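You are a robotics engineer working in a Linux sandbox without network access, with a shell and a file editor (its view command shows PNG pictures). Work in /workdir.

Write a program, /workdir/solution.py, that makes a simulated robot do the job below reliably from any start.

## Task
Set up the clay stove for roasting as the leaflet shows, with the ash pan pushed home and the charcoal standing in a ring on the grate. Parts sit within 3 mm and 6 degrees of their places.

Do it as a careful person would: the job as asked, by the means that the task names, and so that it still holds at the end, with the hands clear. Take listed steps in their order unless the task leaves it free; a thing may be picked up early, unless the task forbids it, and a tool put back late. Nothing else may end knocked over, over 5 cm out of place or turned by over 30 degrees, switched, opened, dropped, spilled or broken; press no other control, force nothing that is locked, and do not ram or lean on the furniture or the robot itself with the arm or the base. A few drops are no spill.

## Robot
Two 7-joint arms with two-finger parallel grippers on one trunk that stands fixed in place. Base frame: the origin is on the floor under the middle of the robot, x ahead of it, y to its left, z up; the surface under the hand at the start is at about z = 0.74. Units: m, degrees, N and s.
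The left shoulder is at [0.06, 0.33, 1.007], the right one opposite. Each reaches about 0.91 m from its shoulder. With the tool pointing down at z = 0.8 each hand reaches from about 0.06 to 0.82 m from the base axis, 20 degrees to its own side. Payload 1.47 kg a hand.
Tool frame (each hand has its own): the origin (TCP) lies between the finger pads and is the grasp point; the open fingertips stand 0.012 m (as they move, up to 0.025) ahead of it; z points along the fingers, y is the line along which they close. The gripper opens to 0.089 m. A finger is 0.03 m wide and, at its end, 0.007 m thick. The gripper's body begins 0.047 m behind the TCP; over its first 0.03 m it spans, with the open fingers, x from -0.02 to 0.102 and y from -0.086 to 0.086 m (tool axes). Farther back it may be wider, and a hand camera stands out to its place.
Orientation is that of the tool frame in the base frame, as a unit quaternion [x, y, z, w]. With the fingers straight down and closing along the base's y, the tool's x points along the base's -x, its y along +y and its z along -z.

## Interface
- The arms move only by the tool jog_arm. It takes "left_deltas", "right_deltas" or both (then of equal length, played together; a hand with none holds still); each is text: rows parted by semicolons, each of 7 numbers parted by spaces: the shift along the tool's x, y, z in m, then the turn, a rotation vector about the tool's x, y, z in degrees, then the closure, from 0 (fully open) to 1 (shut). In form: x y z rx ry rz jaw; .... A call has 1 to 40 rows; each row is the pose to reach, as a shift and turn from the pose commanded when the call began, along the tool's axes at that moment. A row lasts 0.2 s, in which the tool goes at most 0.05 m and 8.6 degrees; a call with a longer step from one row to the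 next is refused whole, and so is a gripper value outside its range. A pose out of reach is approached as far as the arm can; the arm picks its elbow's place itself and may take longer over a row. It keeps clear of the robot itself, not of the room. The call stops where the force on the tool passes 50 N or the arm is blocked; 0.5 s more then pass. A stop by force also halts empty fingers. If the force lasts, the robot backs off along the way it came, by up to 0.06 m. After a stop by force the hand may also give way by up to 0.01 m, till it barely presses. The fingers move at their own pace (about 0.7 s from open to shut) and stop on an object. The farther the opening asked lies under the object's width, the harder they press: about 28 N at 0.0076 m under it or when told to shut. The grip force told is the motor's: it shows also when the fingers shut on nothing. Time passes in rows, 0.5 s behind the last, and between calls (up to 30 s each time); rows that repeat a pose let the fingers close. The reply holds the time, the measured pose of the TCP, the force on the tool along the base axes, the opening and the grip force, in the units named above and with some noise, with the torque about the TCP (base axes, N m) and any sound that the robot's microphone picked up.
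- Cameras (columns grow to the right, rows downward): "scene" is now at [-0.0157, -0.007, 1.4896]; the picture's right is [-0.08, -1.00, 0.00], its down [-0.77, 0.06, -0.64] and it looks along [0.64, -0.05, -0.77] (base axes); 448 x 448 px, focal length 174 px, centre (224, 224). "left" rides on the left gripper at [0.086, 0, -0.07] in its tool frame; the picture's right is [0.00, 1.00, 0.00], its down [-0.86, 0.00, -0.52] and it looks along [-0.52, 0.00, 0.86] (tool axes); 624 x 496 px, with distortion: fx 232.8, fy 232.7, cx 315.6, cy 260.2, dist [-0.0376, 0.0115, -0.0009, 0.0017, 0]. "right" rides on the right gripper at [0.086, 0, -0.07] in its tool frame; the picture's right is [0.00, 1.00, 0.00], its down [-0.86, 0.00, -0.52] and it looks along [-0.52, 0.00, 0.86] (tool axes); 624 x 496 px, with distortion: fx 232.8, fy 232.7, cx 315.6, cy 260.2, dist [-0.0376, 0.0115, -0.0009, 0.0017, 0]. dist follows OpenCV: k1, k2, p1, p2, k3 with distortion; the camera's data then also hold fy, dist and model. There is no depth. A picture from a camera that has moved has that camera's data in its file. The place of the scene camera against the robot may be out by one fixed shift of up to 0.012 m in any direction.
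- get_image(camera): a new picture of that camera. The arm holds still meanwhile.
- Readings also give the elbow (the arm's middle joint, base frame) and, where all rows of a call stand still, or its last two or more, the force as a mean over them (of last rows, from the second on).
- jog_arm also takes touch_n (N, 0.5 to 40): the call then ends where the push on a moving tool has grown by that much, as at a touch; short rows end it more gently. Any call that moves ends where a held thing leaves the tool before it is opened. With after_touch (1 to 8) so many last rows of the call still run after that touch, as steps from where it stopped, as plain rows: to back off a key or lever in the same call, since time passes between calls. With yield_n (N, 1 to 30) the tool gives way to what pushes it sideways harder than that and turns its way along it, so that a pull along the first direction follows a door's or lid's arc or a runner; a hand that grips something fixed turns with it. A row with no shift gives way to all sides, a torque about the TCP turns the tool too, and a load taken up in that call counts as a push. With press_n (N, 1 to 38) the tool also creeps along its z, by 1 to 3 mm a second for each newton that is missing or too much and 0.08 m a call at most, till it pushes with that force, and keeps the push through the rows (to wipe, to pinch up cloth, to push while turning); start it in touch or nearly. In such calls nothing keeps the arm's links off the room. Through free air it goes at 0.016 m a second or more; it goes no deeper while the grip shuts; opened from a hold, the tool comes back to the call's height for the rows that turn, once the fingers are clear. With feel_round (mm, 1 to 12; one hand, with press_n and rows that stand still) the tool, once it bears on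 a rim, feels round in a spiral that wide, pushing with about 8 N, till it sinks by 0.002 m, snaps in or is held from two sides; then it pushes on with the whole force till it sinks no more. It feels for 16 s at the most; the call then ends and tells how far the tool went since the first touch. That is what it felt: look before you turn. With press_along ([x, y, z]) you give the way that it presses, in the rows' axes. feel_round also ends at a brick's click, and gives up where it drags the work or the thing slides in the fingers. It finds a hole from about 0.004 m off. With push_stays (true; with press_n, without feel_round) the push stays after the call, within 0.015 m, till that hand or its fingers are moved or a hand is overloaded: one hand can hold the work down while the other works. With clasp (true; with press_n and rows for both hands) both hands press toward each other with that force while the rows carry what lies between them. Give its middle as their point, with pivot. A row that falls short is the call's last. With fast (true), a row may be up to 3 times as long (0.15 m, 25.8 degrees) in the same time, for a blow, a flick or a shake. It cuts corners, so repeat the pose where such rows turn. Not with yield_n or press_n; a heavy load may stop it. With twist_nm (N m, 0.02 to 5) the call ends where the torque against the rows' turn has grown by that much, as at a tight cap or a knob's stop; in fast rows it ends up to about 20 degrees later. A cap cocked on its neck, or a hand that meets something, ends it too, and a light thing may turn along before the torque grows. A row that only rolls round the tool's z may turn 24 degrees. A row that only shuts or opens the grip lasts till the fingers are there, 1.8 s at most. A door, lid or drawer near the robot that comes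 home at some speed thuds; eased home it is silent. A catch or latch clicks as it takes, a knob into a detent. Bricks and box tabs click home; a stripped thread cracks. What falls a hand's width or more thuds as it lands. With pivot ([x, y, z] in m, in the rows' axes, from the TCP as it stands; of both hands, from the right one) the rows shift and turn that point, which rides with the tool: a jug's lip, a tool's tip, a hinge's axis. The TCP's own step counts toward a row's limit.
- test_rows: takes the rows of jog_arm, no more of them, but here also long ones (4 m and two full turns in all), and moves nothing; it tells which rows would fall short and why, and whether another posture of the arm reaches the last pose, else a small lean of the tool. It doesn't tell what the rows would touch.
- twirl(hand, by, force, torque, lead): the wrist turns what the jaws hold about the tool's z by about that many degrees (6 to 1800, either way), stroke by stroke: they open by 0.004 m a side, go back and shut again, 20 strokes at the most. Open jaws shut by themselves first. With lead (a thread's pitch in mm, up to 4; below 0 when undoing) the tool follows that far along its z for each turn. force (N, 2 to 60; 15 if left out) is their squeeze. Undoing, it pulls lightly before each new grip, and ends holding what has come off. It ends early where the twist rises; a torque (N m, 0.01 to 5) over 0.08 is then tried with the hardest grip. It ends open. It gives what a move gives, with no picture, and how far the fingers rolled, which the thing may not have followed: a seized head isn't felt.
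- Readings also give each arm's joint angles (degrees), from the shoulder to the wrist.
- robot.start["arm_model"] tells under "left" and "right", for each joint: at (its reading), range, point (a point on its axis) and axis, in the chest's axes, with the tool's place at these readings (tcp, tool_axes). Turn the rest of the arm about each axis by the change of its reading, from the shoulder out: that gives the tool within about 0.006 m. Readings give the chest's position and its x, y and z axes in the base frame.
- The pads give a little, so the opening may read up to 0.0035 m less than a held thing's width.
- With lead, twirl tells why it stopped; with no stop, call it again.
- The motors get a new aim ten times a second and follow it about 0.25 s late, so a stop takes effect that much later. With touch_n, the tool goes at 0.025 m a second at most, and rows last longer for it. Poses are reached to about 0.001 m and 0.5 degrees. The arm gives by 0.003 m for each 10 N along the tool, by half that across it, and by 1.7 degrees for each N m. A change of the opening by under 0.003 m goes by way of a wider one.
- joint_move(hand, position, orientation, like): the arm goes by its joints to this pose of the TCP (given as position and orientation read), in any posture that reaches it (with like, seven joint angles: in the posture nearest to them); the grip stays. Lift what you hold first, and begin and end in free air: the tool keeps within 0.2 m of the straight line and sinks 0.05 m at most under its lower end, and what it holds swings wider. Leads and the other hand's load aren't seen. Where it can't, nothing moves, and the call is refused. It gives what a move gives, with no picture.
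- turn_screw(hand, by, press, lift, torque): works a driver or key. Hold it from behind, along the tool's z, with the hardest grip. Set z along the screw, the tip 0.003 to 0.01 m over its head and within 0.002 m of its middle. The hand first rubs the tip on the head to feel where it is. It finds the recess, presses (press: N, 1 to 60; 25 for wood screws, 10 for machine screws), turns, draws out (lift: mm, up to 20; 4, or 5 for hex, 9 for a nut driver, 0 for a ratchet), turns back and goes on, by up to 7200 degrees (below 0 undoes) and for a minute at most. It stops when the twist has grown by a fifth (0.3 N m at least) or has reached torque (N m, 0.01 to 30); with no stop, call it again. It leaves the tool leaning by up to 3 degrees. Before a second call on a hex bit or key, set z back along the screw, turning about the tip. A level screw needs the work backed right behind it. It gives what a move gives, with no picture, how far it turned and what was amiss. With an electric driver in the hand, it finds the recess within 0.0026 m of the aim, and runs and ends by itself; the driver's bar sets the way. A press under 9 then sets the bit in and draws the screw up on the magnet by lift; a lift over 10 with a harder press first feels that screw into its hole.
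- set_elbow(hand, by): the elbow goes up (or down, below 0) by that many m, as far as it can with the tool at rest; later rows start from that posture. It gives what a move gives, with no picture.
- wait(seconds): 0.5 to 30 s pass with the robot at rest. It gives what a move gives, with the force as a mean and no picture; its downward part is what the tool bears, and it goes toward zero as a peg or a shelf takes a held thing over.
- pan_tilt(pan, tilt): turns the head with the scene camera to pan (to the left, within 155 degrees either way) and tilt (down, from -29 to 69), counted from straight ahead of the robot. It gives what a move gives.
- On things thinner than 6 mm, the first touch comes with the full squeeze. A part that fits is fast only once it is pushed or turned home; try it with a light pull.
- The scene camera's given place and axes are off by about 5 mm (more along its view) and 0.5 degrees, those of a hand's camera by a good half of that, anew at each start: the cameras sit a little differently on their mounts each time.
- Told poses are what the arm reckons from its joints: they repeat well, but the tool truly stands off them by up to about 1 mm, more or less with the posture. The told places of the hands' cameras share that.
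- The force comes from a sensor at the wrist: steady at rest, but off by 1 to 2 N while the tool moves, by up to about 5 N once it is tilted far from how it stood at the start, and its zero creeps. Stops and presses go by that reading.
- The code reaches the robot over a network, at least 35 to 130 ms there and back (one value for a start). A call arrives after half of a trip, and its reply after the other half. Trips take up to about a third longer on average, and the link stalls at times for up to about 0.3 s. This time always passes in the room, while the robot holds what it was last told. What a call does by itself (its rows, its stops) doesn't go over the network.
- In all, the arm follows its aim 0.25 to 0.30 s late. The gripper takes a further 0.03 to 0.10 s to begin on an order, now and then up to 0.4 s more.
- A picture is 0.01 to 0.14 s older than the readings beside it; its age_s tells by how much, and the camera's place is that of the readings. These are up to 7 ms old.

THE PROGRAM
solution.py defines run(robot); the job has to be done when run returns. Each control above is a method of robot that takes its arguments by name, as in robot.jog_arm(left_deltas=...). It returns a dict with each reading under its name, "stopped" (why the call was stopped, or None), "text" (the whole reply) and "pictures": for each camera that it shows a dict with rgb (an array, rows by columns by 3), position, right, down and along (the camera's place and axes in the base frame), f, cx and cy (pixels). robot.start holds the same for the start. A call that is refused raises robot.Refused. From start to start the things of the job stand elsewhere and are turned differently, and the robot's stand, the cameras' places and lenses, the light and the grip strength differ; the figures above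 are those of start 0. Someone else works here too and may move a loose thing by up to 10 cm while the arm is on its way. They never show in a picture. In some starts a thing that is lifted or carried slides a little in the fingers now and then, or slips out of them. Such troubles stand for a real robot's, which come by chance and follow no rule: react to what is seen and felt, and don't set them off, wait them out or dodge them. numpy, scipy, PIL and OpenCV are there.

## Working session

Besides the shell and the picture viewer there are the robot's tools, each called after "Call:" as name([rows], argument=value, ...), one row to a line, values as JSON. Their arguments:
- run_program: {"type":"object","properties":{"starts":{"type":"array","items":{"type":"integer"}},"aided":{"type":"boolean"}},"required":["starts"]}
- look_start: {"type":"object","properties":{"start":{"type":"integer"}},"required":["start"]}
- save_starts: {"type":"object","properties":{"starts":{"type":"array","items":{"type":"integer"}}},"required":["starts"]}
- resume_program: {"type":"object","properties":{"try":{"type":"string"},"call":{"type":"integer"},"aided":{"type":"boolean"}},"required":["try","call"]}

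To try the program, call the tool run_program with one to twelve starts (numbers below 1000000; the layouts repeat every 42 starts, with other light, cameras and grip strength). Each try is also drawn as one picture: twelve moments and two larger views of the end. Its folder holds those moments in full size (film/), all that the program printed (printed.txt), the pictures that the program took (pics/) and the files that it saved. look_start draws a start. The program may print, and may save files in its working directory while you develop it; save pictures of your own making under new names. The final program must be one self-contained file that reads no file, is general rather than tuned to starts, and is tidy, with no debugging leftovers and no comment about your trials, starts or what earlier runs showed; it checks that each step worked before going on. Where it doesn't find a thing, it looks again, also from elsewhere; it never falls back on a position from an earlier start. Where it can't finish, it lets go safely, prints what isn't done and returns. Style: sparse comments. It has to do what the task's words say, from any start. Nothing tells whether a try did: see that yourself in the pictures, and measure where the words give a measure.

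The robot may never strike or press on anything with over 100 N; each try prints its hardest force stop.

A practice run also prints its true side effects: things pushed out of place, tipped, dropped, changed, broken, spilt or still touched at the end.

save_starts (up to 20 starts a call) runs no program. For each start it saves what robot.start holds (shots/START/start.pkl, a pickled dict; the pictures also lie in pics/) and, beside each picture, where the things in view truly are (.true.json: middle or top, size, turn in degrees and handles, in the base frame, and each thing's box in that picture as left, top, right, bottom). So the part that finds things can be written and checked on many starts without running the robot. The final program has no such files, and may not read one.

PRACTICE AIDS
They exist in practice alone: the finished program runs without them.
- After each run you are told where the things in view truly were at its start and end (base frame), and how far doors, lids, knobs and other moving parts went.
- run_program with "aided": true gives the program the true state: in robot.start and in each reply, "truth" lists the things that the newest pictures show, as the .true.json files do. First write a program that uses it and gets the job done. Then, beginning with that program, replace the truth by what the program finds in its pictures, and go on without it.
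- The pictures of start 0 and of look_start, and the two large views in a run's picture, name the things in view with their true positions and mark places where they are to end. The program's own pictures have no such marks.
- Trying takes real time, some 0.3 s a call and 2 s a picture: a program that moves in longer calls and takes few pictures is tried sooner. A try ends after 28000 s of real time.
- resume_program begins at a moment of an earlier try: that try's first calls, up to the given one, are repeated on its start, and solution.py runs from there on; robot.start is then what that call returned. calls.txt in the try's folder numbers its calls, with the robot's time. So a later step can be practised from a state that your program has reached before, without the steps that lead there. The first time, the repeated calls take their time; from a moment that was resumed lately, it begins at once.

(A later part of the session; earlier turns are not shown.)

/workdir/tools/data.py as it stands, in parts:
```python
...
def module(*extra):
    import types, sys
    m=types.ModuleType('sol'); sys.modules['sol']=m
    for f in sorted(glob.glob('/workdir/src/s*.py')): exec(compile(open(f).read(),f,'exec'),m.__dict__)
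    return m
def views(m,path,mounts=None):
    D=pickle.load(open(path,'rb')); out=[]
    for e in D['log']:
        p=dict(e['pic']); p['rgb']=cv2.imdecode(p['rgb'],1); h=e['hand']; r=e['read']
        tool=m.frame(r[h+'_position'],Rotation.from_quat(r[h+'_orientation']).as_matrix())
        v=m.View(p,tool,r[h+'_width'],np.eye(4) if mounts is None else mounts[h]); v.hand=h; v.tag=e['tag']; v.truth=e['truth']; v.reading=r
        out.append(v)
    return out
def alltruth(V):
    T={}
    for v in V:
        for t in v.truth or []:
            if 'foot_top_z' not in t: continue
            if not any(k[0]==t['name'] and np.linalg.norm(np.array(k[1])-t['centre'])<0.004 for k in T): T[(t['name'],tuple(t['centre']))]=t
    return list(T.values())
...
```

```bash
cd /workdir && ls -la . src dev tools && cat src/s0_head.py
```

```text
.:
total 52
drwxr-xr-x 10 agent agent 4096 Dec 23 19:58 .
drwxr-xr-x 22 root  root  4096 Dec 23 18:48 ..
drwxr-xr-x  2 agent agent 4096 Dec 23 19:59 dev
drwxr-xr-x  2 agent agent 4096 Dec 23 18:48 pics
drwxr-xr-x 31 agent agent 4096 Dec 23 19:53 runs
drwxr-xr-x 44 agent agent 4096 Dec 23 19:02 shots
-rw-r--r--  1 agent agent 9533 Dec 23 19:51 solution.py
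drwxr-xr-x  2 agent agent 4096 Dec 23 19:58 src
drwxr-xr-x  3 agent agent 4096 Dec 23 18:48 start0
drwxr-xr-x  2 agent agent 4096 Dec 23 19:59 tools
drwxr-xr-x  2 agent agent 4096 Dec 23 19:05 v

dev:
total 60
drwxr-xr-x  2 agent agent 4096 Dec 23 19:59 .
drwxr-xr-x 10 agent agent 4096 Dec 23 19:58 ..
-rw-r--r--  1 agent agent 2514 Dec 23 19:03 base.py
-rw-r--r--  1 agent agent  920 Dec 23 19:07 base2.py
-rw-r--r--  1 agent agent 1890 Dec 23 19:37 base3.py
-rw-r--r--  1 agent agent 1081 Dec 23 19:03 e1.py
-rw-r--r--  1 agent agent 2933 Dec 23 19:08 e2.py
-rw-r--r--  1 agent agent 3572 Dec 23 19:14 e3.py
-rw-r--r--  1 agent agent 3331 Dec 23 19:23 e4.py
-rw-r--r--  1 agent agent 5399 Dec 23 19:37 e5.py
-rw-r--r--  1 agent agent 1810 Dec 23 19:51 e6.py
-rw-r--r--  1 agent agent 2399 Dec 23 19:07 kin.py
-rw-r--r--  1 agent agent 4501 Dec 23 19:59 mounts.pkl

src:
total 28
drwxr-xr-x  2 agent agent 4096 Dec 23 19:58 .
drwxr-xr-x 10 agent agent 4096 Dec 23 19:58 ..
-rw-r--r--  1 agent agent 4302 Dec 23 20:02 s0_head.py
-rw-r--r--  1 agent agent 9818 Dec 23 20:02 s2_view.py

tools:
total 32
drwxr-xr-x  2 agent agent 4096 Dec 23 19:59 .
drwxr-xr-x 10 agent agent 4096 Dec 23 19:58 ..
-rw-r--r--  1 agent agent 2553 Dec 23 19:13 cam.py
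-rw-r--r--  1 agent agent 3080 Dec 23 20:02 data.py
-rw-r--r--  1 agent agent  410 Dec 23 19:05 show.py
-rw-r--r--  1 agent agent  654 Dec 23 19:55 showl.py
-rw-r--r--  1 agent agent  435 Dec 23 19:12 showp.py
-rw-r--r--  1 agent agent  345 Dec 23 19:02 truth.py
"""Sets up the clay stove: ash pan, grate, ring of charcoal, pot rests and grill."""
import itertools
import math
from dataclasses import dataclass
from functools import cached_property, lru_cache

import cv2
import numpy as np
from scipy import ndimage
from scipy.spatial.transform import Rotation

TABLE = 0.740
TRAY_FLOOR = 0.745
TRAY_RIM = 0.754
FULL_WIDTH = 0.0887
UP = np.array([0.0, 0.0, 1.0])


class Trouble(Exception):
    """A step did not work out; the job looks again and goes on from what it finds."""


# ---------------------------------------------------------------- geometry

def heading(angle):
    return np.array([math.cos(math.radians(angle)), math.sin(math.radians(angle)), 0.0])


def bearing(vector):
    return math.degrees(math.atan2(vector[1], vector[0]))


def wrap(angle, period=360.0):
    return (angle + period / 2) % period - period / 2


def apart(a, b):
    return math.hypot(a[0] - b[0], a[1] - b[1])


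def spin(axis, angle):
    x, y, z = axis
    c, s = math.cos(angle), math.sin(angle)
    t = 1 - c
    return np.array([[t * x * x + c, t * x * y - s * z, t * x * z + s * y],
                     [t * x * y + s * z, t * y * y + c, t * y * z - s * x],
                     [t * x * z - s * y, t * y * z + s * x, t * z * z + c]])


def frame(position=(0, 0, 0), axes=np.eye(3)):
    pose = np.eye(4)
    pose[:3, :3], pose[:3, 3] = axes, position
    return pose


def upright(position, yaw=0.0):
    return frame(position, spin(UP, math.radians(yaw)))


def tool_pose(position, yaw, pitch=0.0):
    """Fingers down with the camera behind them as seen along yaw; pitch swings them forward."""
    axes = spin(UP, math.radians(yaw)) @ spin((0, -1, 0), math.radians(pitch))
    return frame(position, axes @ np.diag([-1.0, 1.0, -1.0]))


def twist(values):
    angle = math.sqrt(values[3] ** 2 + values[4] ** 2 + values[5] ** 2)
    return frame(values[:3], spin(np.asarray(values[3:]) / angle, angle) if angle else np.eye(3))


def inverse(pose):
    return frame(-pose[:3, :3].T @ pose[:3, 3], pose[:3, :3].T)


def shifted(pose, by):
    return frame(pose[:3, 3] + by, pose[:3, :3])


def carried(pose, points):
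    return points @ pose[:3, :3].T + pose[:3, 3]


def yaw_of(pose):
    return bearing(pose[:3, 0])


def tilt_of(pose):
    return math.degrees(math.acos(np.clip(pose[2, 2], -1, 1)))


def polygon(radius, sides, turn=0.0, centre=(0, 0)):
    angles = np.radians(turn) + 2 * np.pi * np.arange(sides) / sides
    return np.c_[np.cos(angles), np.sin(angles)] * radius + centre


def rectangle(x0, x1, y0, y1):
    return np.array([[x0, y0], [x1, y0], [x1, y1], [x0, y1]], float)


def at_height(outline, z):
    return np.c_[outline, np.full(len(outline), z)]


def fingertip(width):
    return math.sqrt(0.055 ** 2 - (width / 2 - 0.009) ** 2) - 0.0299


@lru_cache(maxsize=None)
def hand_parts(width):
    """The gripper as pairs of rectangles in the tool frame, each pair bounding one convex part."""
    half, tip = width / 2, fingertip(width)
    finger = [((tip, 0.015, half, half + 0.007), (tip - 0.010, 0.015, half, half + 0.007)),
              ((tip - 0.009, 0.008, half, half + 0.014), (tip - 0.040, 0.008, half, half + 0.014)),
              ((tip - 0.010, 0.015, half, half + 0.008), (tip - 0.040, 0.015, half, half + 0.008)),
              ((tip - 0.038, 0.008, half + 0.004, half + 0.019), (tip - 0.062, 0.008, half + 0.004, half + 0.052)),
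              ((tip - 0.040, 0.018, half + 0.004, half + 0.017), (-0.065, 0.018, 0.014, 0.03)),
              ((tip - 0.062, 0.008, 0.03, half + 0.053), (-0.095, 0.008, 0.03, 0.056))]
    parts = [[at_height(rectangle(-x, x, side * y0, side * y1), z) for z, x, y0, y1 in pair]
             for pair in finger for side in (1, -1)]
    body = [((-0.047, -0.02, 0.02, 0.05), (-0.062, -0.037, 0.037, 0.055)),
            ((-0.062, -0.037, 0.037, 0.055), (-0.135, -0.037, 0.037, 0.055)),
            ((-0.080, -0.058, -0.03, 0.018), (-0.135, -0.058, -0.03, 0.018)),
            ((-0.135, -0.042, 0.042, 0.042), (-0.200, -0.042, 0.042, 0.042)),
            ((-0.063, 0.075, 0.095, 0.015), (-0.085, 0.055, 0.113, 0.015)),
            ((-0.085, 0.055, 0.113, 0.015), (-0.140, 0.037, 0.085, 0.015))]
    return parts + [[at_height(rectangle(x0, x1, -y, y), z) for z, x0, x1, y in pair] for pair in body]
```

```bash
cd /workdir && cat src/s2_view.py
```

```text
# ---------------------------------------------------------------- pictures and edges

DARK, LIGHT, CLAY, PLAIN, EITHER, COAL = range(6)


class View:
    """One picture of a hand camera, with the pose and opening of the hand that took it."""

    def __init__(self, picture, tool, width, mount):
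        self.rgb = picture['rgb']
        axes = Rotation.from_matrix(np.array([picture[k] for k in ('right', 'down', 'along')]).T).as_matrix()
        self.told = frame(picture['position'], axes)
        self.focal = np.array([picture['f'], picture.get('fy', picture['f'])])
        self.centre = np.array([picture['cx'], picture['cy']])
        self.dist = picture.get('dist', np.zeros(5))
        self.tool, self.width = tool, width
        self.remount(mount)

    def remount(self, mount):
        self.pose = self.told @ mount
        self.eye = self.pose[:3, 3]
        self.__dict__.pop('free', None)

    def project(self, points):
        local = (points - self.eye) @ self.pose[:3, :3]
        depth = np.maximum(local[..., 2], 0.5 * np.hypot(local[..., 0], local[..., 1]) + 1e-9)
        x, y = local[..., 0] / depth, local[..., 1] / depth
        k1, k2, p1, p2, k3 = self.dist
        r2 = x * x + y * y
        gain = 1 + r2 * (k1 + r2 * (k2 + r2 * k3))
        u = x * gain + 2 * p1 * x * y + p2 * (r2 + 2 * x * x)
        v = y * gain + p1 * (r2 + 2 * y * y) + 2 * p2 * x * y
        return np.stack([u, v], -1) * self.focal + self.centre

    def cover(self, bodies, grow=3):
        """Mask of the pixels that show any of these convex bodies."""
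        mask = np.zeros(self.rgb.shape[:2], np.uint8)
        for corners in bodies:
            cv2.fillConvexPoly(mask, cv2.convexHull(np.round(self.project(corners)).astype(np.int32)), 1)
        return cv2.dilate(mask, np.ones((2 * grow + 1,) * 2, np.uint8))

    @cached_property
    def free(self):
        bodies = [carried(self.tool, np.vstack(part)) for part in hand_parts(round(self.width, 4))[:14]]
        mask = 1 - self.cover(bodies)
        mask[:3] = mask[-3:] = mask[:, :3] = mask[:, -3:] = 0
        return mask

    @cached_property
    def colours(self):
        """Brightness, redness and greyness, with the camera's colour cast taken out."""
        rgb = self.rgb.astype(np.float32)
        some = rgb[::4, ::4].reshape(-1, 3)
        level = some.mean(1)
        grey = some[(level > 45) & (level < 235) & (some[:, 0] < 1.35 * some[:, 2])]
        if len(grey) > 100:
            rgb /= np.median(grey / grey.mean(1, keepdims=True), 0)
        red, blue = rgb[..., 0], rgb[..., 2]
        return np.dstack([rgb.mean(2), red - blue, blue - 0.45 * red])

    @cached_property
    def grain(self):
        rough = cv2.GaussianBlur(self.colours, (0, 0), 0.7) - cv2.GaussianBlur(self.colours, (0, 0), 2.0)
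        return 1.5 * np.median(np.abs(rough[::3, ::3]), (0, 1)) + 0.3

    @staticmethod
    def read(image, pixels, smooth=True):
        pixels = pixels.astype(np.float32)
        return cv2.remap(image, pixels[..., 0], pixels[..., 1], cv2.INTER_LINEAR if smooth else cv2.INTER_NEAREST)


def lines(starts, ends, outward, cue):
    """Straight edges as rows of start, end, direction to the outside and what the inside looks like."""
    starts = np.atleast_2d(starts)
    return np.c_[starts, np.atleast_2d(ends), np.broadcast_to(outward, starts.shape), np.full(len(starts), cue)]


def loop(outline, z, cue):
    starts = at_height(outline, z)
    ends = np.roll(starts, -1, 0)
    return lines(starts, ends, np.cross(ends - starts, UP), cue)


def prism(outline, z0, z1, eye, cue, crease=None):
    """The outline of a prism as seen from eye and, with crease, the near edges of its top."""
    low, high = loop(outline, z0, cue), loop(outline, z1, cue)
    facing = np.einsum('ij,ij->i', eye - low[:, :3], low[:, 6:9]) > 0
    middle = np.r_[outline.mean(0), (z0 + z1) / 2]
    sides = facing != np.roll(facing, 1)
    edges = np.vstack([high[facing != (eye[2] > z1)], low[facing != (eye[2] < z0)],
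                       lines(low[sides, :3], high[sides, :3], UP, cue)])
    edges[:, 6:9] = (edges[:, :3] + edges[:, 3:6]) / 2 - middle
    if crease is None or eye[2] < z1:
        return edges
    high[:, 9] = crease
    return np.vstack([edges, high[facing]])


def spread(view, edges, pose, spacing):
    """Points along the edges, with their pixels and the outward normals in the picture."""
    length = np.linalg.norm(view.project(carried(pose, edges[:, 3:6])) - view.project(carried(pose, edges[:, :3])), axis=1)
    marks = np.arange(spacing / 2, length.sum(), spacing)
    which = np.searchsorted(np.cumsum(length), marks)
    edges = edges[which]
    along = edges[:, 3:6] - edges[:, :3]
    points = edges[:, 3:6] - along * ((np.cumsum(length)[which] - marks) / length[which])[:, None]
    pixels, ahead, outside = (view.project(carried(pose, points + step)) for step in (0, 0.01 * along, 0.001 * edges[:, 6:9]))
    normals = (ahead - pixels)[:, ::-1] * (1, -1)
    normals /= np.linalg.norm(normals, axis=1, keepdims=True) + 1e-12
    normals *= np.where(np.sum(normals * (outside - pixels), 1) < 0, -1, 1)[:, None]
    return points, pixels, normals, edges[:, 9].astype(int)


def find_edges(view, edges, pose, reach, mask):
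    """For points on the model's edges: the nearest clear edge in the picture, across the edge."""
    points, pixels, normals, cues = spread(view, edges, pose, 2.5)
    if len(points):
        seen = view.read(mask, pixels[:, None], False)[:, 0] > 0
        points, pixels, normals, cues = points[seen], pixels[seen], normals[seen], cues[seen]
    if not len(points):
        return points, pixels, normals, np.zeros(0)
    offsets = np.arange(-reach - 1.5, reach + 1.51, 0.5)
    across = pixels[:, None] + normals[:, None] * offsets[:, None]
    sideways = (normals[:, ::-1] * (1, -1))[:, None]
    colours = sum(view.read(view.colours, across + step * sideways) for step in (-1, 0, 1)) / 3
    rows = np.arange(len(points))
    channel = np.array([0, 0, 1, 1, 0, 2])[cues]
    profile = colours[rows, :, channel]
    rise = profile[:, 4:] - profile[:, :-4]
    rise = np.where((cues == EITHER)[:, None], np.abs(rise), rise * np.array([1, -1, -1, 1, 1, -1])[cues, None])
    strength = rise / (view.grain[channel][:, None] + 0.012 * colours[:, 2:-2, 0])
    peak = (rise[:, 1:-1] >= rise[:, :-2]) & (rise[:, 1:-1] > rise[:, 2:])
    merit = np.sqrt(np.maximum(strength[:, 1:-1], 0)) * peak * np.exp(-0.7 * (offsets[3:-3] / reach) ** 2)
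    best = merit.argmax(1) + 1
    before, top, after = (rise[rows, best + k] for k in (-1, 0, 1))
    offset = offsets[2:-2][best] + np.clip(0.25 * (after - before) / (2 * top - before - after + 1e-6), -0.25, 0.25)
    weight = np.clip((strength[rows, best] - 1.2) / 4, 0, 1) * peak[rows, best - 1]
    return points, pixels + normals * offset[:, None], normals, weight


def fit(views, model, place, leeway, reaches, masks=None):
    """Moves a model until its edges lie on those in the pictures.

    place(values, view) is the model's pose for a twist, whose six values may be about leeway in size.
    Returns the twist and the share of the visible edges that were found.
    """
    leeway = np.array(leeway, float)
    loose = np.flatnonzero(leeway)
    values = np.zeros(6)
    masks = masks or [view.free for view in views]
    for reach in reaches:
        found = []
        for view, mask in zip(views, masks):
            pose = place(values, view)
            found.append(find_edges(view, model(carried(inverse(pose), view.eye)), pose, reach, mask))
        weight = np.concatenate([edges[3] for edges in found])
        if len(weight) < 12:
            return values, 0.0

        def misses(values):
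            return np.concatenate([np.sum((view.project(carried(place(values, view), points)) - pixels) * normals, 1)
                                   for view, (points, pixels, normals, _) in zip(views, found)])

        miss = misses(values)
        slope = np.array([(misses(values + 1e-5 * np.eye(6)[k]) - miss) / 1e-5 for k in loose]).T
        prior = np.diag(1 / leeway[loose] ** 2)
        step = np.zeros(len(loose))
        for scale in np.geomspace(reach, max(0.5, reach / 5), 5):
            trust = weight / (1 + ((miss + slope @ step) / scale) ** 2) ** 2
            step = -np.linalg.solve(slope.T @ (slope * trust[:, None]) + prior,
                                    slope.T @ (trust * miss) + prior @ values[loose])
        values[loose] += step
    return values, float(np.mean(np.minimum(2 * weight, 1) * (np.abs(miss + slope @ step) < 1.2)))


def finger_edges(width):
    half, tip = width / 2, fingertip(width)
    rows = np.array([[-15.3, 0.2, -34, -15.3, 0.2, -3, 0, -1, 0], [-12, 0.2, -0.7, 12, 0.2, -0.7, 0, -1, 1],
                     [15, 2.5, -1.8, 15, 5.5, -1.8, 0, 0, 1], [15.3, 6.9, -8, 15.3, 6.9, -3, 0, 1, 0],
                     [7.4, 13.8, -26, 7.4, 13.8, -12, 0, 1, 0]])
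    starts, ends = rows[:, :3] / 1000 + (0, half, tip), rows[:, 3:6] / 1000 + (0, half, tip)
    return np.vstack([lines(starts * flip, ends * flip, rows[:, 6:] * flip, DARK) for flip in ((1, 1, 1), (1, -1, 1))])


def calibrate(views):
    """How the camera truly sits on its hand, from where the fingers show in its pictures."""
    everywhere = [np.ones(view.rgb.shape[:2], np.uint8) for view in views]
    edges = finger_edges(np.median([view.width for view in views]))
    mount = np.eye(4)
    for turn, reaches in ((0, (24, 16, 10, 6, 4)), (0.003, (4, 2.5, 2))):
        for view in views:
            view.remount(mount)
        values, share = fit(views, lambda eye: edges, lambda x, view: view.pose @ twist(x) @ inverse(view.pose) @ view.tool,
                            (0.003, 0.003, 0.006, turn, turn, turn), reaches, everywhere)
        mount = mount @ inverse(twist(values))
    return mount, share
```

```bash
cd /workdir && cat dev/kin.py dev/base3.py tools/data.py
```

```text
def rot(axis, a):
    x, y, z = axis
    c, s = math.cos(a), math.sin(a)
    t = 1 - c
    return np.array([[t * x * x + c, t * x * y - s * z, t * x * z + s * y],
                     [t * x * y + s * z, t * y * y + c, t * y * z - s * x],
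                     [t * x * z - s * y, t * y * z + s * x, t * z * z + c]])

class Chain:
    def __init__(self, start, hand):
        m = start['arm_model'][hand]
        chest = np.array(start['chest position'])
        self.at = np.radians(m['at'])
        self.lo, self.hi = np.radians(m['range']).T
        self.point = np.array(m['point']) + chest
        self.axis = np.array(m['axis']) / np.linalg.norm(m['axis'], axis=1)[:, None]
        self.tcp = np.array(m['tcp']) + chest
        self.tool = Rot.from_matrix(np.array(m['tool_axes']).T).as_matrix()
    def fk(self, q):
        R, t = np.eye(3), np.zeros(3)
        pts, axes = np.empty((7, 3)), np.empty((7, 3))
        for i in range(7):
            pts[i], axes[i] = R @ self.point[i] + t, R @ self.axis[i]
            R = R @ rot(self.axis[i], q[i] - self.at[i])
            t = pts[i] - R @ self.point[i]
        return R @ self.tcp + t, R @ self.tool, pts, axes
    def solve(self, p, R, q, pull=0.3, n=60):
        q = np.array(q, float)
        lo, hi = self.lo + 0.1, self.hi - 0.1
        for k in range(n):
            t, Q, pts, axes = self.fk(q)
            e = np.r_[p - t, 0.3 * Rot.from_matrix(R @ Q.T).as_rotvec()]
            J = np.vstack([np.cross(axes, t - pts).T, 0.3 * axes.T])
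            Ji = J.T @ np.linalg.inv(J @ J.T + 1e-5 * np.eye(6))
            g = np.zeros(7); g[2] = -q[2]; g[4] = -0.3*q[4]
            g -= 4 * (np.maximum(q - hi + 0.25, 0) - np.maximum(lo + 0.25 - q, 0))
            d = Ji @ e + (pull if k < n - 10 else 0) * (g - Ji @ (J @ g))
            m = np.abs(d).max()
            q = np.clip(q + d * min(1, 0.4 / max(m, 1e-9)), lo, hi)
            if m < 2e-3 and np.abs(e).max() < 3e-4: break
        return q, np.linalg.norm(e)
    def ik(self, p, R):
        p = np.array(p, float)
        sh = self.point[0]
        az = math.atan2(p[1] - sh[1], p[0] - sh[0]) * self.axis[0][2]
        best = None
        q = np.radians([0, 15, 0, 100, 0, 65, 0]); q[0] = az
        _, Q, _, axes = self.fk(q)
        a = math.atan2(np.cross(Q[:, 0], R[:, 0]) @ axes[6], Q[:, 0] @ R[:, 0])
        q[6] = np.clip(a, -2.8, 2.8)
        return self.solve(p, R, q)
class Bot3(Bot2):
    def __init__(s, robot):
        super().__init__(robot)
        s.aim = {h: Bot.pose(s, h) for h in ('left', 'right')}
    def meas(s, h): return Bot.pose(s, h)
    def err(s, h, p, R):
        q, Q = s.meas(h)
        return np.round((q - p) * 1000, 1), np.round(Rot.from_matrix(Q @ R.T).as_rotvec(degrees=True), 2)
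    def jm(s, h, p, R):
        p=np.array(p,float)
        q, e = s.ch[h].ik(p, R)
        s.last = s.r.joint_move(hand=h, position=[float(v) for v in p], orientation=[float(v) for v in Rot.from_matrix(R).as_quat()], like=[float(v) for v in np.degrees(q)])
        s.aim[h] = (p, R)
        print(h, 'jm', np.round(p, 4), *s.err(h, p, R), s.last['stopped'], s.last[h+'_joint angles'])
    def go(s, h, p, R=None, step=0.045, turn=8.0, **kw):
        p=np.array(p,float)
        p0, R0 = s.aim[h]
        if R is None: R = R0
        rv = Rot.from_matrix(R0.T @ R).as_rotvec(degrees=True)
        n = min(40,max(1, math.ceil(np.linalg.norm(p - p0) / step), math.ceil(np.linalg.norm(rv) / turn)))
        rows = [[*(R0.T @ (p - p0) * i / n), *(rv * i / n), s.jaw[h]] for i in range(1, n + 1)]
        s.last = s.r.jog_arm(**{h + '_deltas': s.txt(rows)}, **kw)
        st = s.last['stopped']
        if st and "row's line" in st:
            d = p - p0; t = (s.meas(h)[0] - p0) @ d / (d @ d)
            s.aim[h] = (p0 + t * d, R0 @ Rot.from_rotvec(rv * t, degrees=True).as_matrix())
        elif st: s.aim[h] = s.meas(h)
        else: s.aim[h] = (p, R)
        print(h, 'go', np.round(p, 4), *s.err(h, p, R), (st or '')[:70], s.last[h + '_wrist_force'], s.last['time_s'])
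        return s.last
    def fix(s, h, p, R, n=1):
        for _ in range(n):
            q, Q = s.meas(h); a, A = s.aim[h]
            s.go(h, a + p - q, R @ Q.T @ A)
            print('    fix', *s.err(h, p, R))
    def by(s, h, d, **kw): return s.go(h, s.aim[h][0] + d, **kw)
import pickle, glob, numpy as np, cv2, os
from scipy.spatial.transform import Rotation
def module(*extra):
    import types, sys
    m=types.ModuleType('sol'); sys.modules['sol']=m
    for f in sorted(glob.glob('/workdir/src/s*.py')): exec(compile(open(f).read(),f,'exec'),m.__dict__)
    return m
def views(m,path,mounts=None):
    D=pickle.load(open(path,'rb')); out=[]
    for e in D['log']:
        p=dict(e['pic']); p['rgb']=cv2.imdecode(p['rgb'],1); h=e['hand']; r=e['read']
        tool=m.frame(r[h+'_position'],Rotation.from_quat(r[h+'_orientation']).as_matrix())
        v=m.View(p,tool,r[h+'_width'],np.eye(4) if mounts is None else mounts[h]); v.hand=h; v.tag=e['tag']; v.truth=e['truth']; v.reading=r
        out.append(v)
    return out
def alltruth(V):
    T={}
    for v in V:
        for t in v.truth or []:
            if 'foot_top_z' not in t: continue
            if not any(k[0]==t['name'] and np.linalg.norm(np.array(k[1])-t['centre'])<0.004 for k in T): T[(t['name'],tuple(t['centre']))]=t
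    return list(T.values())
def draw(m,v,items,scale=2,crop=None,gamma=0.7):
    im=cv2.resize((255*(v.rgb/255.)**gamma).astype(np.uint8),None,fx=scale,fy=scale,interpolation=cv2.INTER_CUBIC)
    for edges,pose,col in items:
        pts,px,n,c=m.spread(v,edges,pose,2.0)
        for p in px:
            q=(p+.5)*scale-.5
            if abs(q).max()<5000: cv2.circle(im,(int(q[0]*8),int(q[1]*8)),6,col,-1,cv2.LINE_AA,3)
    if crop is not None:
        x,y,r=crop; x=int(x*scale); y=int(y*scale); r=int(r*scale)
        im=cv2.getRectSubPix(im,(2*r,2*r),(x,y))
    return im[::-1,::-1]
def save(f,ims,cols=3):
    ims=[np.ascontiguousarray(i) for i in ims]
    while len(ims)%cols: ims.append(np.zeros_like(ims[0]))
    cv2.imwrite('/workdir/v/'+f,np.vstack([np.hstack(ims[i:i+cols]) for i in range(0,len(ims),cols)])[:,:,::-1])

def calibrated(m,path):
    V=views(m,path)
    N=np.mean([m.inverse(v.tool)@v.told for v in V],0); N=m.frame(N[:3,3],Rotation.from_matrix(N[:3,:3]).as_matrix())
    for v in V: v.tool=v.told@m.inverse(N)
    for h in('left','right'):
        mount,sh=m.calibrate([v for v in V if v.hand==h and v.width>.08 and v.tag in('start','V1','V3','V4','park')][:5])
        for v in V:
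            if v.hand==h: v.remount(mount)
    return V
def oldviews(m,pattern,hand=None):
    """single-picture pickles of the early experiments; width is guessed"""
    out=[]
    for f in sorted(glob.glob(pattern)):
        r=pickle.load(open(f,'rb')); h,p=list(r['pictures'].items())[0]
        if h=='scene': continue
        v=m.View(p,np.eye(4),0.0887,np.eye(4)); N=m.frame((0.0862,0,-0.069),np.array([[0,1,0],[-.8557,0,-.5175],[-.5175,0,.8557]]).T)
        v.tool=v.told@m.inverse(N); v.hand=h; v.tag=os.path.basename(f)[5:-4]; v.truth=r.get('truth'); out.append(v)
    return out
def tpose(m,t): return m.upright([*t['centre'][:2],t['foot_top_z'][0]],t['yaw'])
def ortho(m,v,T,z,w,h,res):
    gx,gy=np.meshgrid((np.arange(w)-w/2+.5)*res,-(np.arange(h)-h/2+.5)*res)
    return v.read(v.rgb,v.project(m.carried(T,np.dstack([gx,gy,np.full_like(gx,z)]))))
```

View /workdir/v/a.png

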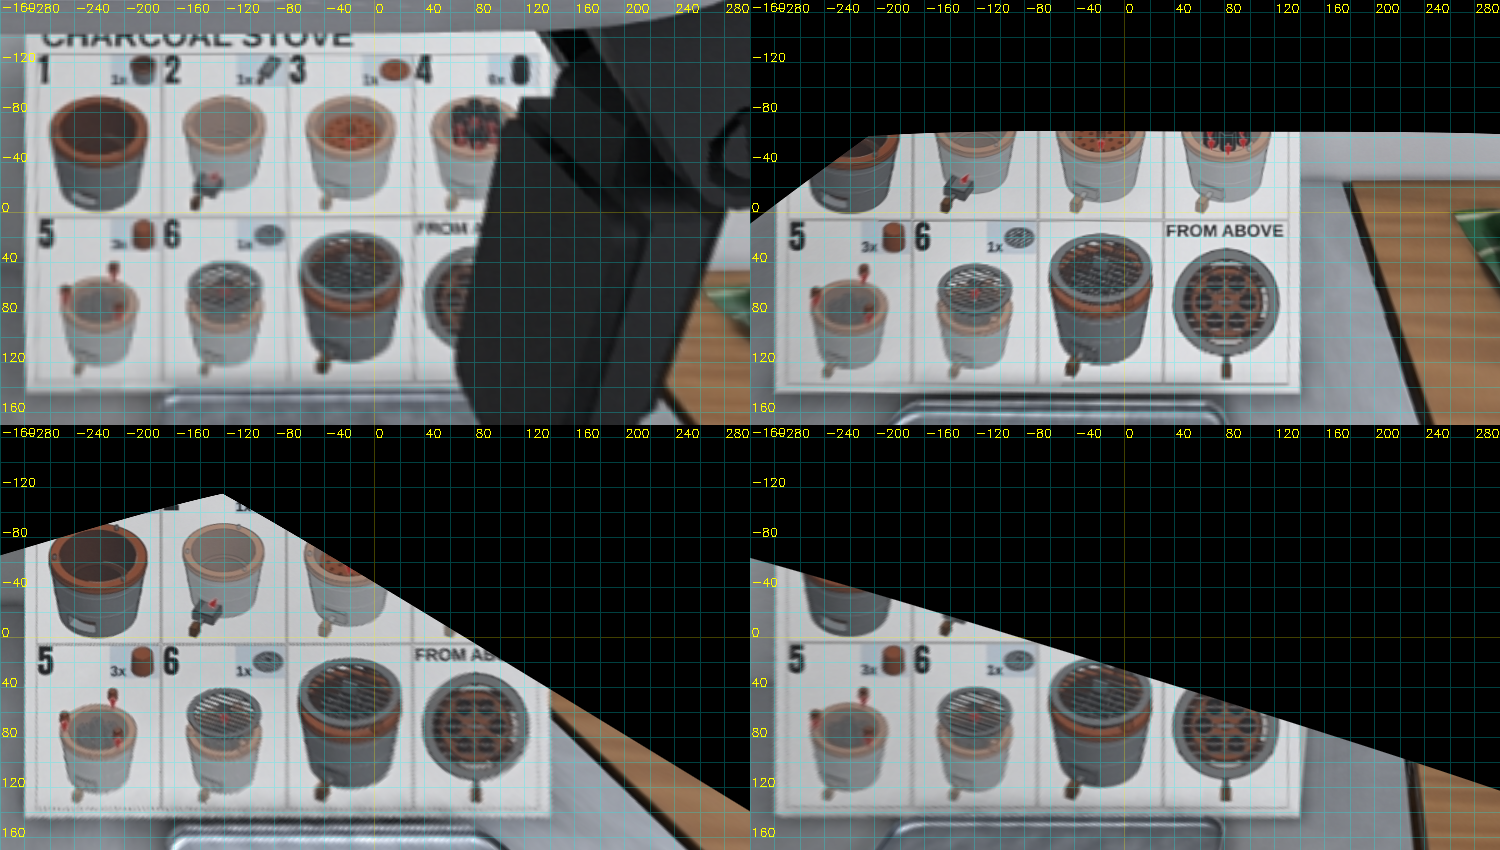

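```bash
cd /workdir && cat tools/showl.py dev/e6.py /tmp/t8.py; python - <<'E'
import sys; sys.path.insert(0,'tools')
from data import *
m=module(); V=views(m,'runs/010_start46/log.pkl')
print([(i,v.hand,v.tag) for i,v in enumerate(V)])
for t in alltruth(V): print(t['name'],t['centre'],t['yaw'],t['foot_top_z'],t.get('size'))
E
```

```text
import sys,cv2,numpy as np,pickle
# showl.py out scale cols log.pkl idx...
out,sc,cols=sys.argv[1],float(sys.argv[2]),int(sys.argv[3])
L=pickle.load(open(sys.argv[4],'rb'))['log']
idx=[int(a) for a in sys.argv[5:]] or range(len(L))
ims=[]
for i in idx:
    im=cv2.imdecode(L[i]['pic']['rgb'],1)[::-1,::-1,::-1]
    im=cv2.resize(im,None,fx=sc,fy=sc,interpolation=cv2.INTER_CUBIC if sc>=1 else cv2.INTER_AREA)
    cv2.putText(im,f"{i} {L[i]['hand'][0]} {L[i]['tag']}",(5,16),0,0.55,(0,255,255),2); ims.append(im)
while len(ims)%cols: ims.append(np.zeros_like(ims[0]))
cv2.imwrite(out,np.vstack([np.hstack(ims[i:i+cols]) for i in range(0,len(ims),cols)]))
def U(a): return np.array([math.cos(math.radians(a)), math.sin(math.radians(a)), 0])
Z=np.array([0,0,1.0])
def run(robot):
    b = Bot3(robot)
    import builtins
    globals()['print']=lambda *a,**k: None
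    S=np.array([t for t in robot.start['truth'] if t['name']=='clay stove'][0]['centre'])*[1,1,0]
    log=[]
    def rec(h,tag,r):
        p=dict(r['pictures'][h]); p['rgb']=cv2.imencode('.png',p['rgb'])[1]
        log.append(dict(hand=h,tag=tag,pic=p,truth=r['truth'],read={k:v for k,v in b.last.items() if k not in('pictures','truth','text')}))
    for h in ('left','right'): rec(h,'start',robot.start)
    def view(h,tag,c,yaw,pitch,jaw=None):
        R=down(yaw,pitch); p=np.array(c)-R@CAM_AT
        q,e=b.ch[h].ik(p,R)
        if e>0.002: builtins.print('no ik',h,tag,round(e,3)); return
        try: b.jm(h,p,R)
        except robot.Refused as ex: builtins.print('refused',h,tag,str(ex)[:100]); return
        if b.last['stopped']: builtins.print(h,tag,b.last['stopped'])
        if jaw is not None and jaw!=b.jaw[h]: b.grip(h,jaw)
        rec(h,tag,robot.get_image(camera=h))
    for h,s in (('left',1),('right',-1)):
        view(h,'V1',[0.40,s*0.50,1.17],-s*90,-10)
    for h,s in (('left',1),('right',-1)):
        sh=np.array([0.06,0.33*s,0])
        view(h,'V2',[0.74,s*0.40,1.16],180,-25,0.55)
        view(h,'V3',[0.74,s*0.06,1.16],180-s*22,-25,0.0)
        az=math.degrees(math.atan2(*(S-sh)[1::-1]))
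        view(h,'S0',S+1.10*Z,az+180,-28,0.0)
        view(h,'S1',S+1.10*Z-0.05*U(az+90),az+90,-10,0.9)
        view(h,'S2',S+1.10*Z-0.05*U(az-90),az-90,-10,0.55)
        view(h,'V4',[0.42,s*0.15,1.15],180-s*30,-20,0.0)
        view(h,'park',[0.28,s*0.58,1.15],-s*90,0)
    pickle.dump(dict(log=log,scene=robot.start['pictures']['scene'],truth=robot.start['truth']),open('log.pkl','wb'))
import sys; sys.path.insert(0,'/workdir/tools')
from data import *
from cam import grid
m=module()
V=calibrated(m,'/workdir/runs/010_start50/log.pkl')
from scipy.optimize import minimize
def plane(v,x0,yaw,lean,res=.002,w=300,h=170,y0=-.32):
    u,t=np.meshgrid(-(np.arange(w)-w/2+.5)*res,(h-1-np.arange(h)+.5)*res-.02)
    T=m.upright([x0,y0,.74],yaw); l=np.radians(lean)
    px=v.project(m.carried(T,np.dstack([t*np.sin(l),u,t*np.cos(l)])))
    return v.read(v.rgb,px),v.read(v.free,px,False)
vs=[V[i] for i in(1,11,12,3)]
def cost(p):
    I=[plane(v,*p) for v in vs]; G=[cv2.GaussianBlur(a.mean(2),(0,0),s)-cv2.GaussianBlur(a.mean(2),(0,0),8) for a,b in I]; c=0
    for i in range(4):
        for j in range(i):
            k=(I[i][1]*I[j][1])>0; k[:30]=0;k[-12:]=0;k[:,:60]=0;k[:,-60:]=0
            if k.sum()>500: c-=np.corrcoef(G[i][k],G[j][k])[0,1]
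    return c
s=3; p=min(([x,0,l] for x in np.arange(.8,.87,.01) for l in(15,20,25,30)),key=cost)
for s in(3,1): p=minimize(cost,p,method='Nelder-Mead',options=dict(initial_simplex=np.array(p)+np.vstack([np.zeros(3),np.diag([.004,2,2])]),maxfev=150)).x
print(p,cost(p))
save('a.png',[grid(plane(v,*p,res=.0008,w=750,h=425)[0],.0008,.02) for v in vs],2)
[(0, 'left', 'start'), (1, 'right', 'start'), (2, 'left', 'V1'), (3, 'right', 'V1'), (4, 'left', 'V2'), (5, 'left', 'V3'), (6, 'left', 'S0'), (7, 'left', 'V4'), (8, 'left', 'park'), (9, 'right', 'V2'), (10, 'right', 'V3'), (11, 'right', 'S0'), (12, 'right', 'S1'), (13, 'right', 'S2'), (14, 'right', 'V4'), (15, 'right', 'park')]
clay stove [0.613, -0.131, 0.821] -90.0 [0.74, 0.902] [0.198, 0.198, 0.162]
ash pan [0.717, 0.197, 0.758] -87.0 [0.745, 0.771] [0.056, 0.178, 0.026]
clay grate [0.639, 0.323, 0.762] -67.0 [0.745, 0.779] [0.128, 0.128, 0.034]
charcoal briquette [0.395, 0.364, 0.767] -49.0 [0.74, 0.795] [0.031, 0.036, 0.055]
charcoal briquette [0.845, -0.006, 0.767] 43.0 [0.74, 0.795] [0.031, 0.036, 0.055]
charcoal briquette [0.484, 0.059, 0.767] 25.0 [0.74, 0.795] [0.031, 0.036, 0.055]
charcoal briquette [0.582, 0.08, 0.767] 160.0 [0.74, 0.795] [0.031, 0.036, 0.055]
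charcoal briquette [0.505, 0.331, 0.772] -72.0 [0.745, 0.8] [0.031, 0.036, 0.055]
charcoal briquette [0.416, 0.079, 0.767] 119.0 [0.74, 0.795] [0.031, 0.036, 0.055]
pot rest [0.676, -0.286, 0.759] -127.0 [0.744, 0.774] [0.025, 0.025, 0.024]
pot rest [0.425, -0.169, 0.752] -73.0 [0.74, 0.764] [0.025, 0.025, 0.024]
pot rest [0.371, -0.321, 0.752] -179.0 [0.74, 0.764] [0.025, 0.025, 0.024]
round grill [0.641, -0.382, 0.759] 1.0 [0.745, 0.773] [0.196, 0.196, 0.028]
charcoal tray [0.644, 0.276, 0.747] -87.0 [0.74, 0.754] [0.26, 0.34, 0.014]
grill tray [0.642, -0.427, 0.747] 1.0 [0.74, 0.754] [0.26, 0.34, 0.014]
stove leaflet [0.895, -0.4, 0.873] -90.0 [0.74, 1.005] [0.42, 0.193, 0.265]
```

```bash
cd /workdir && python tools/showl.py v/a.png 0.8 3 runs/010_start46/log.pkl 0 1 2 3 4 5 6 9 10
```

```text
(no output)
```

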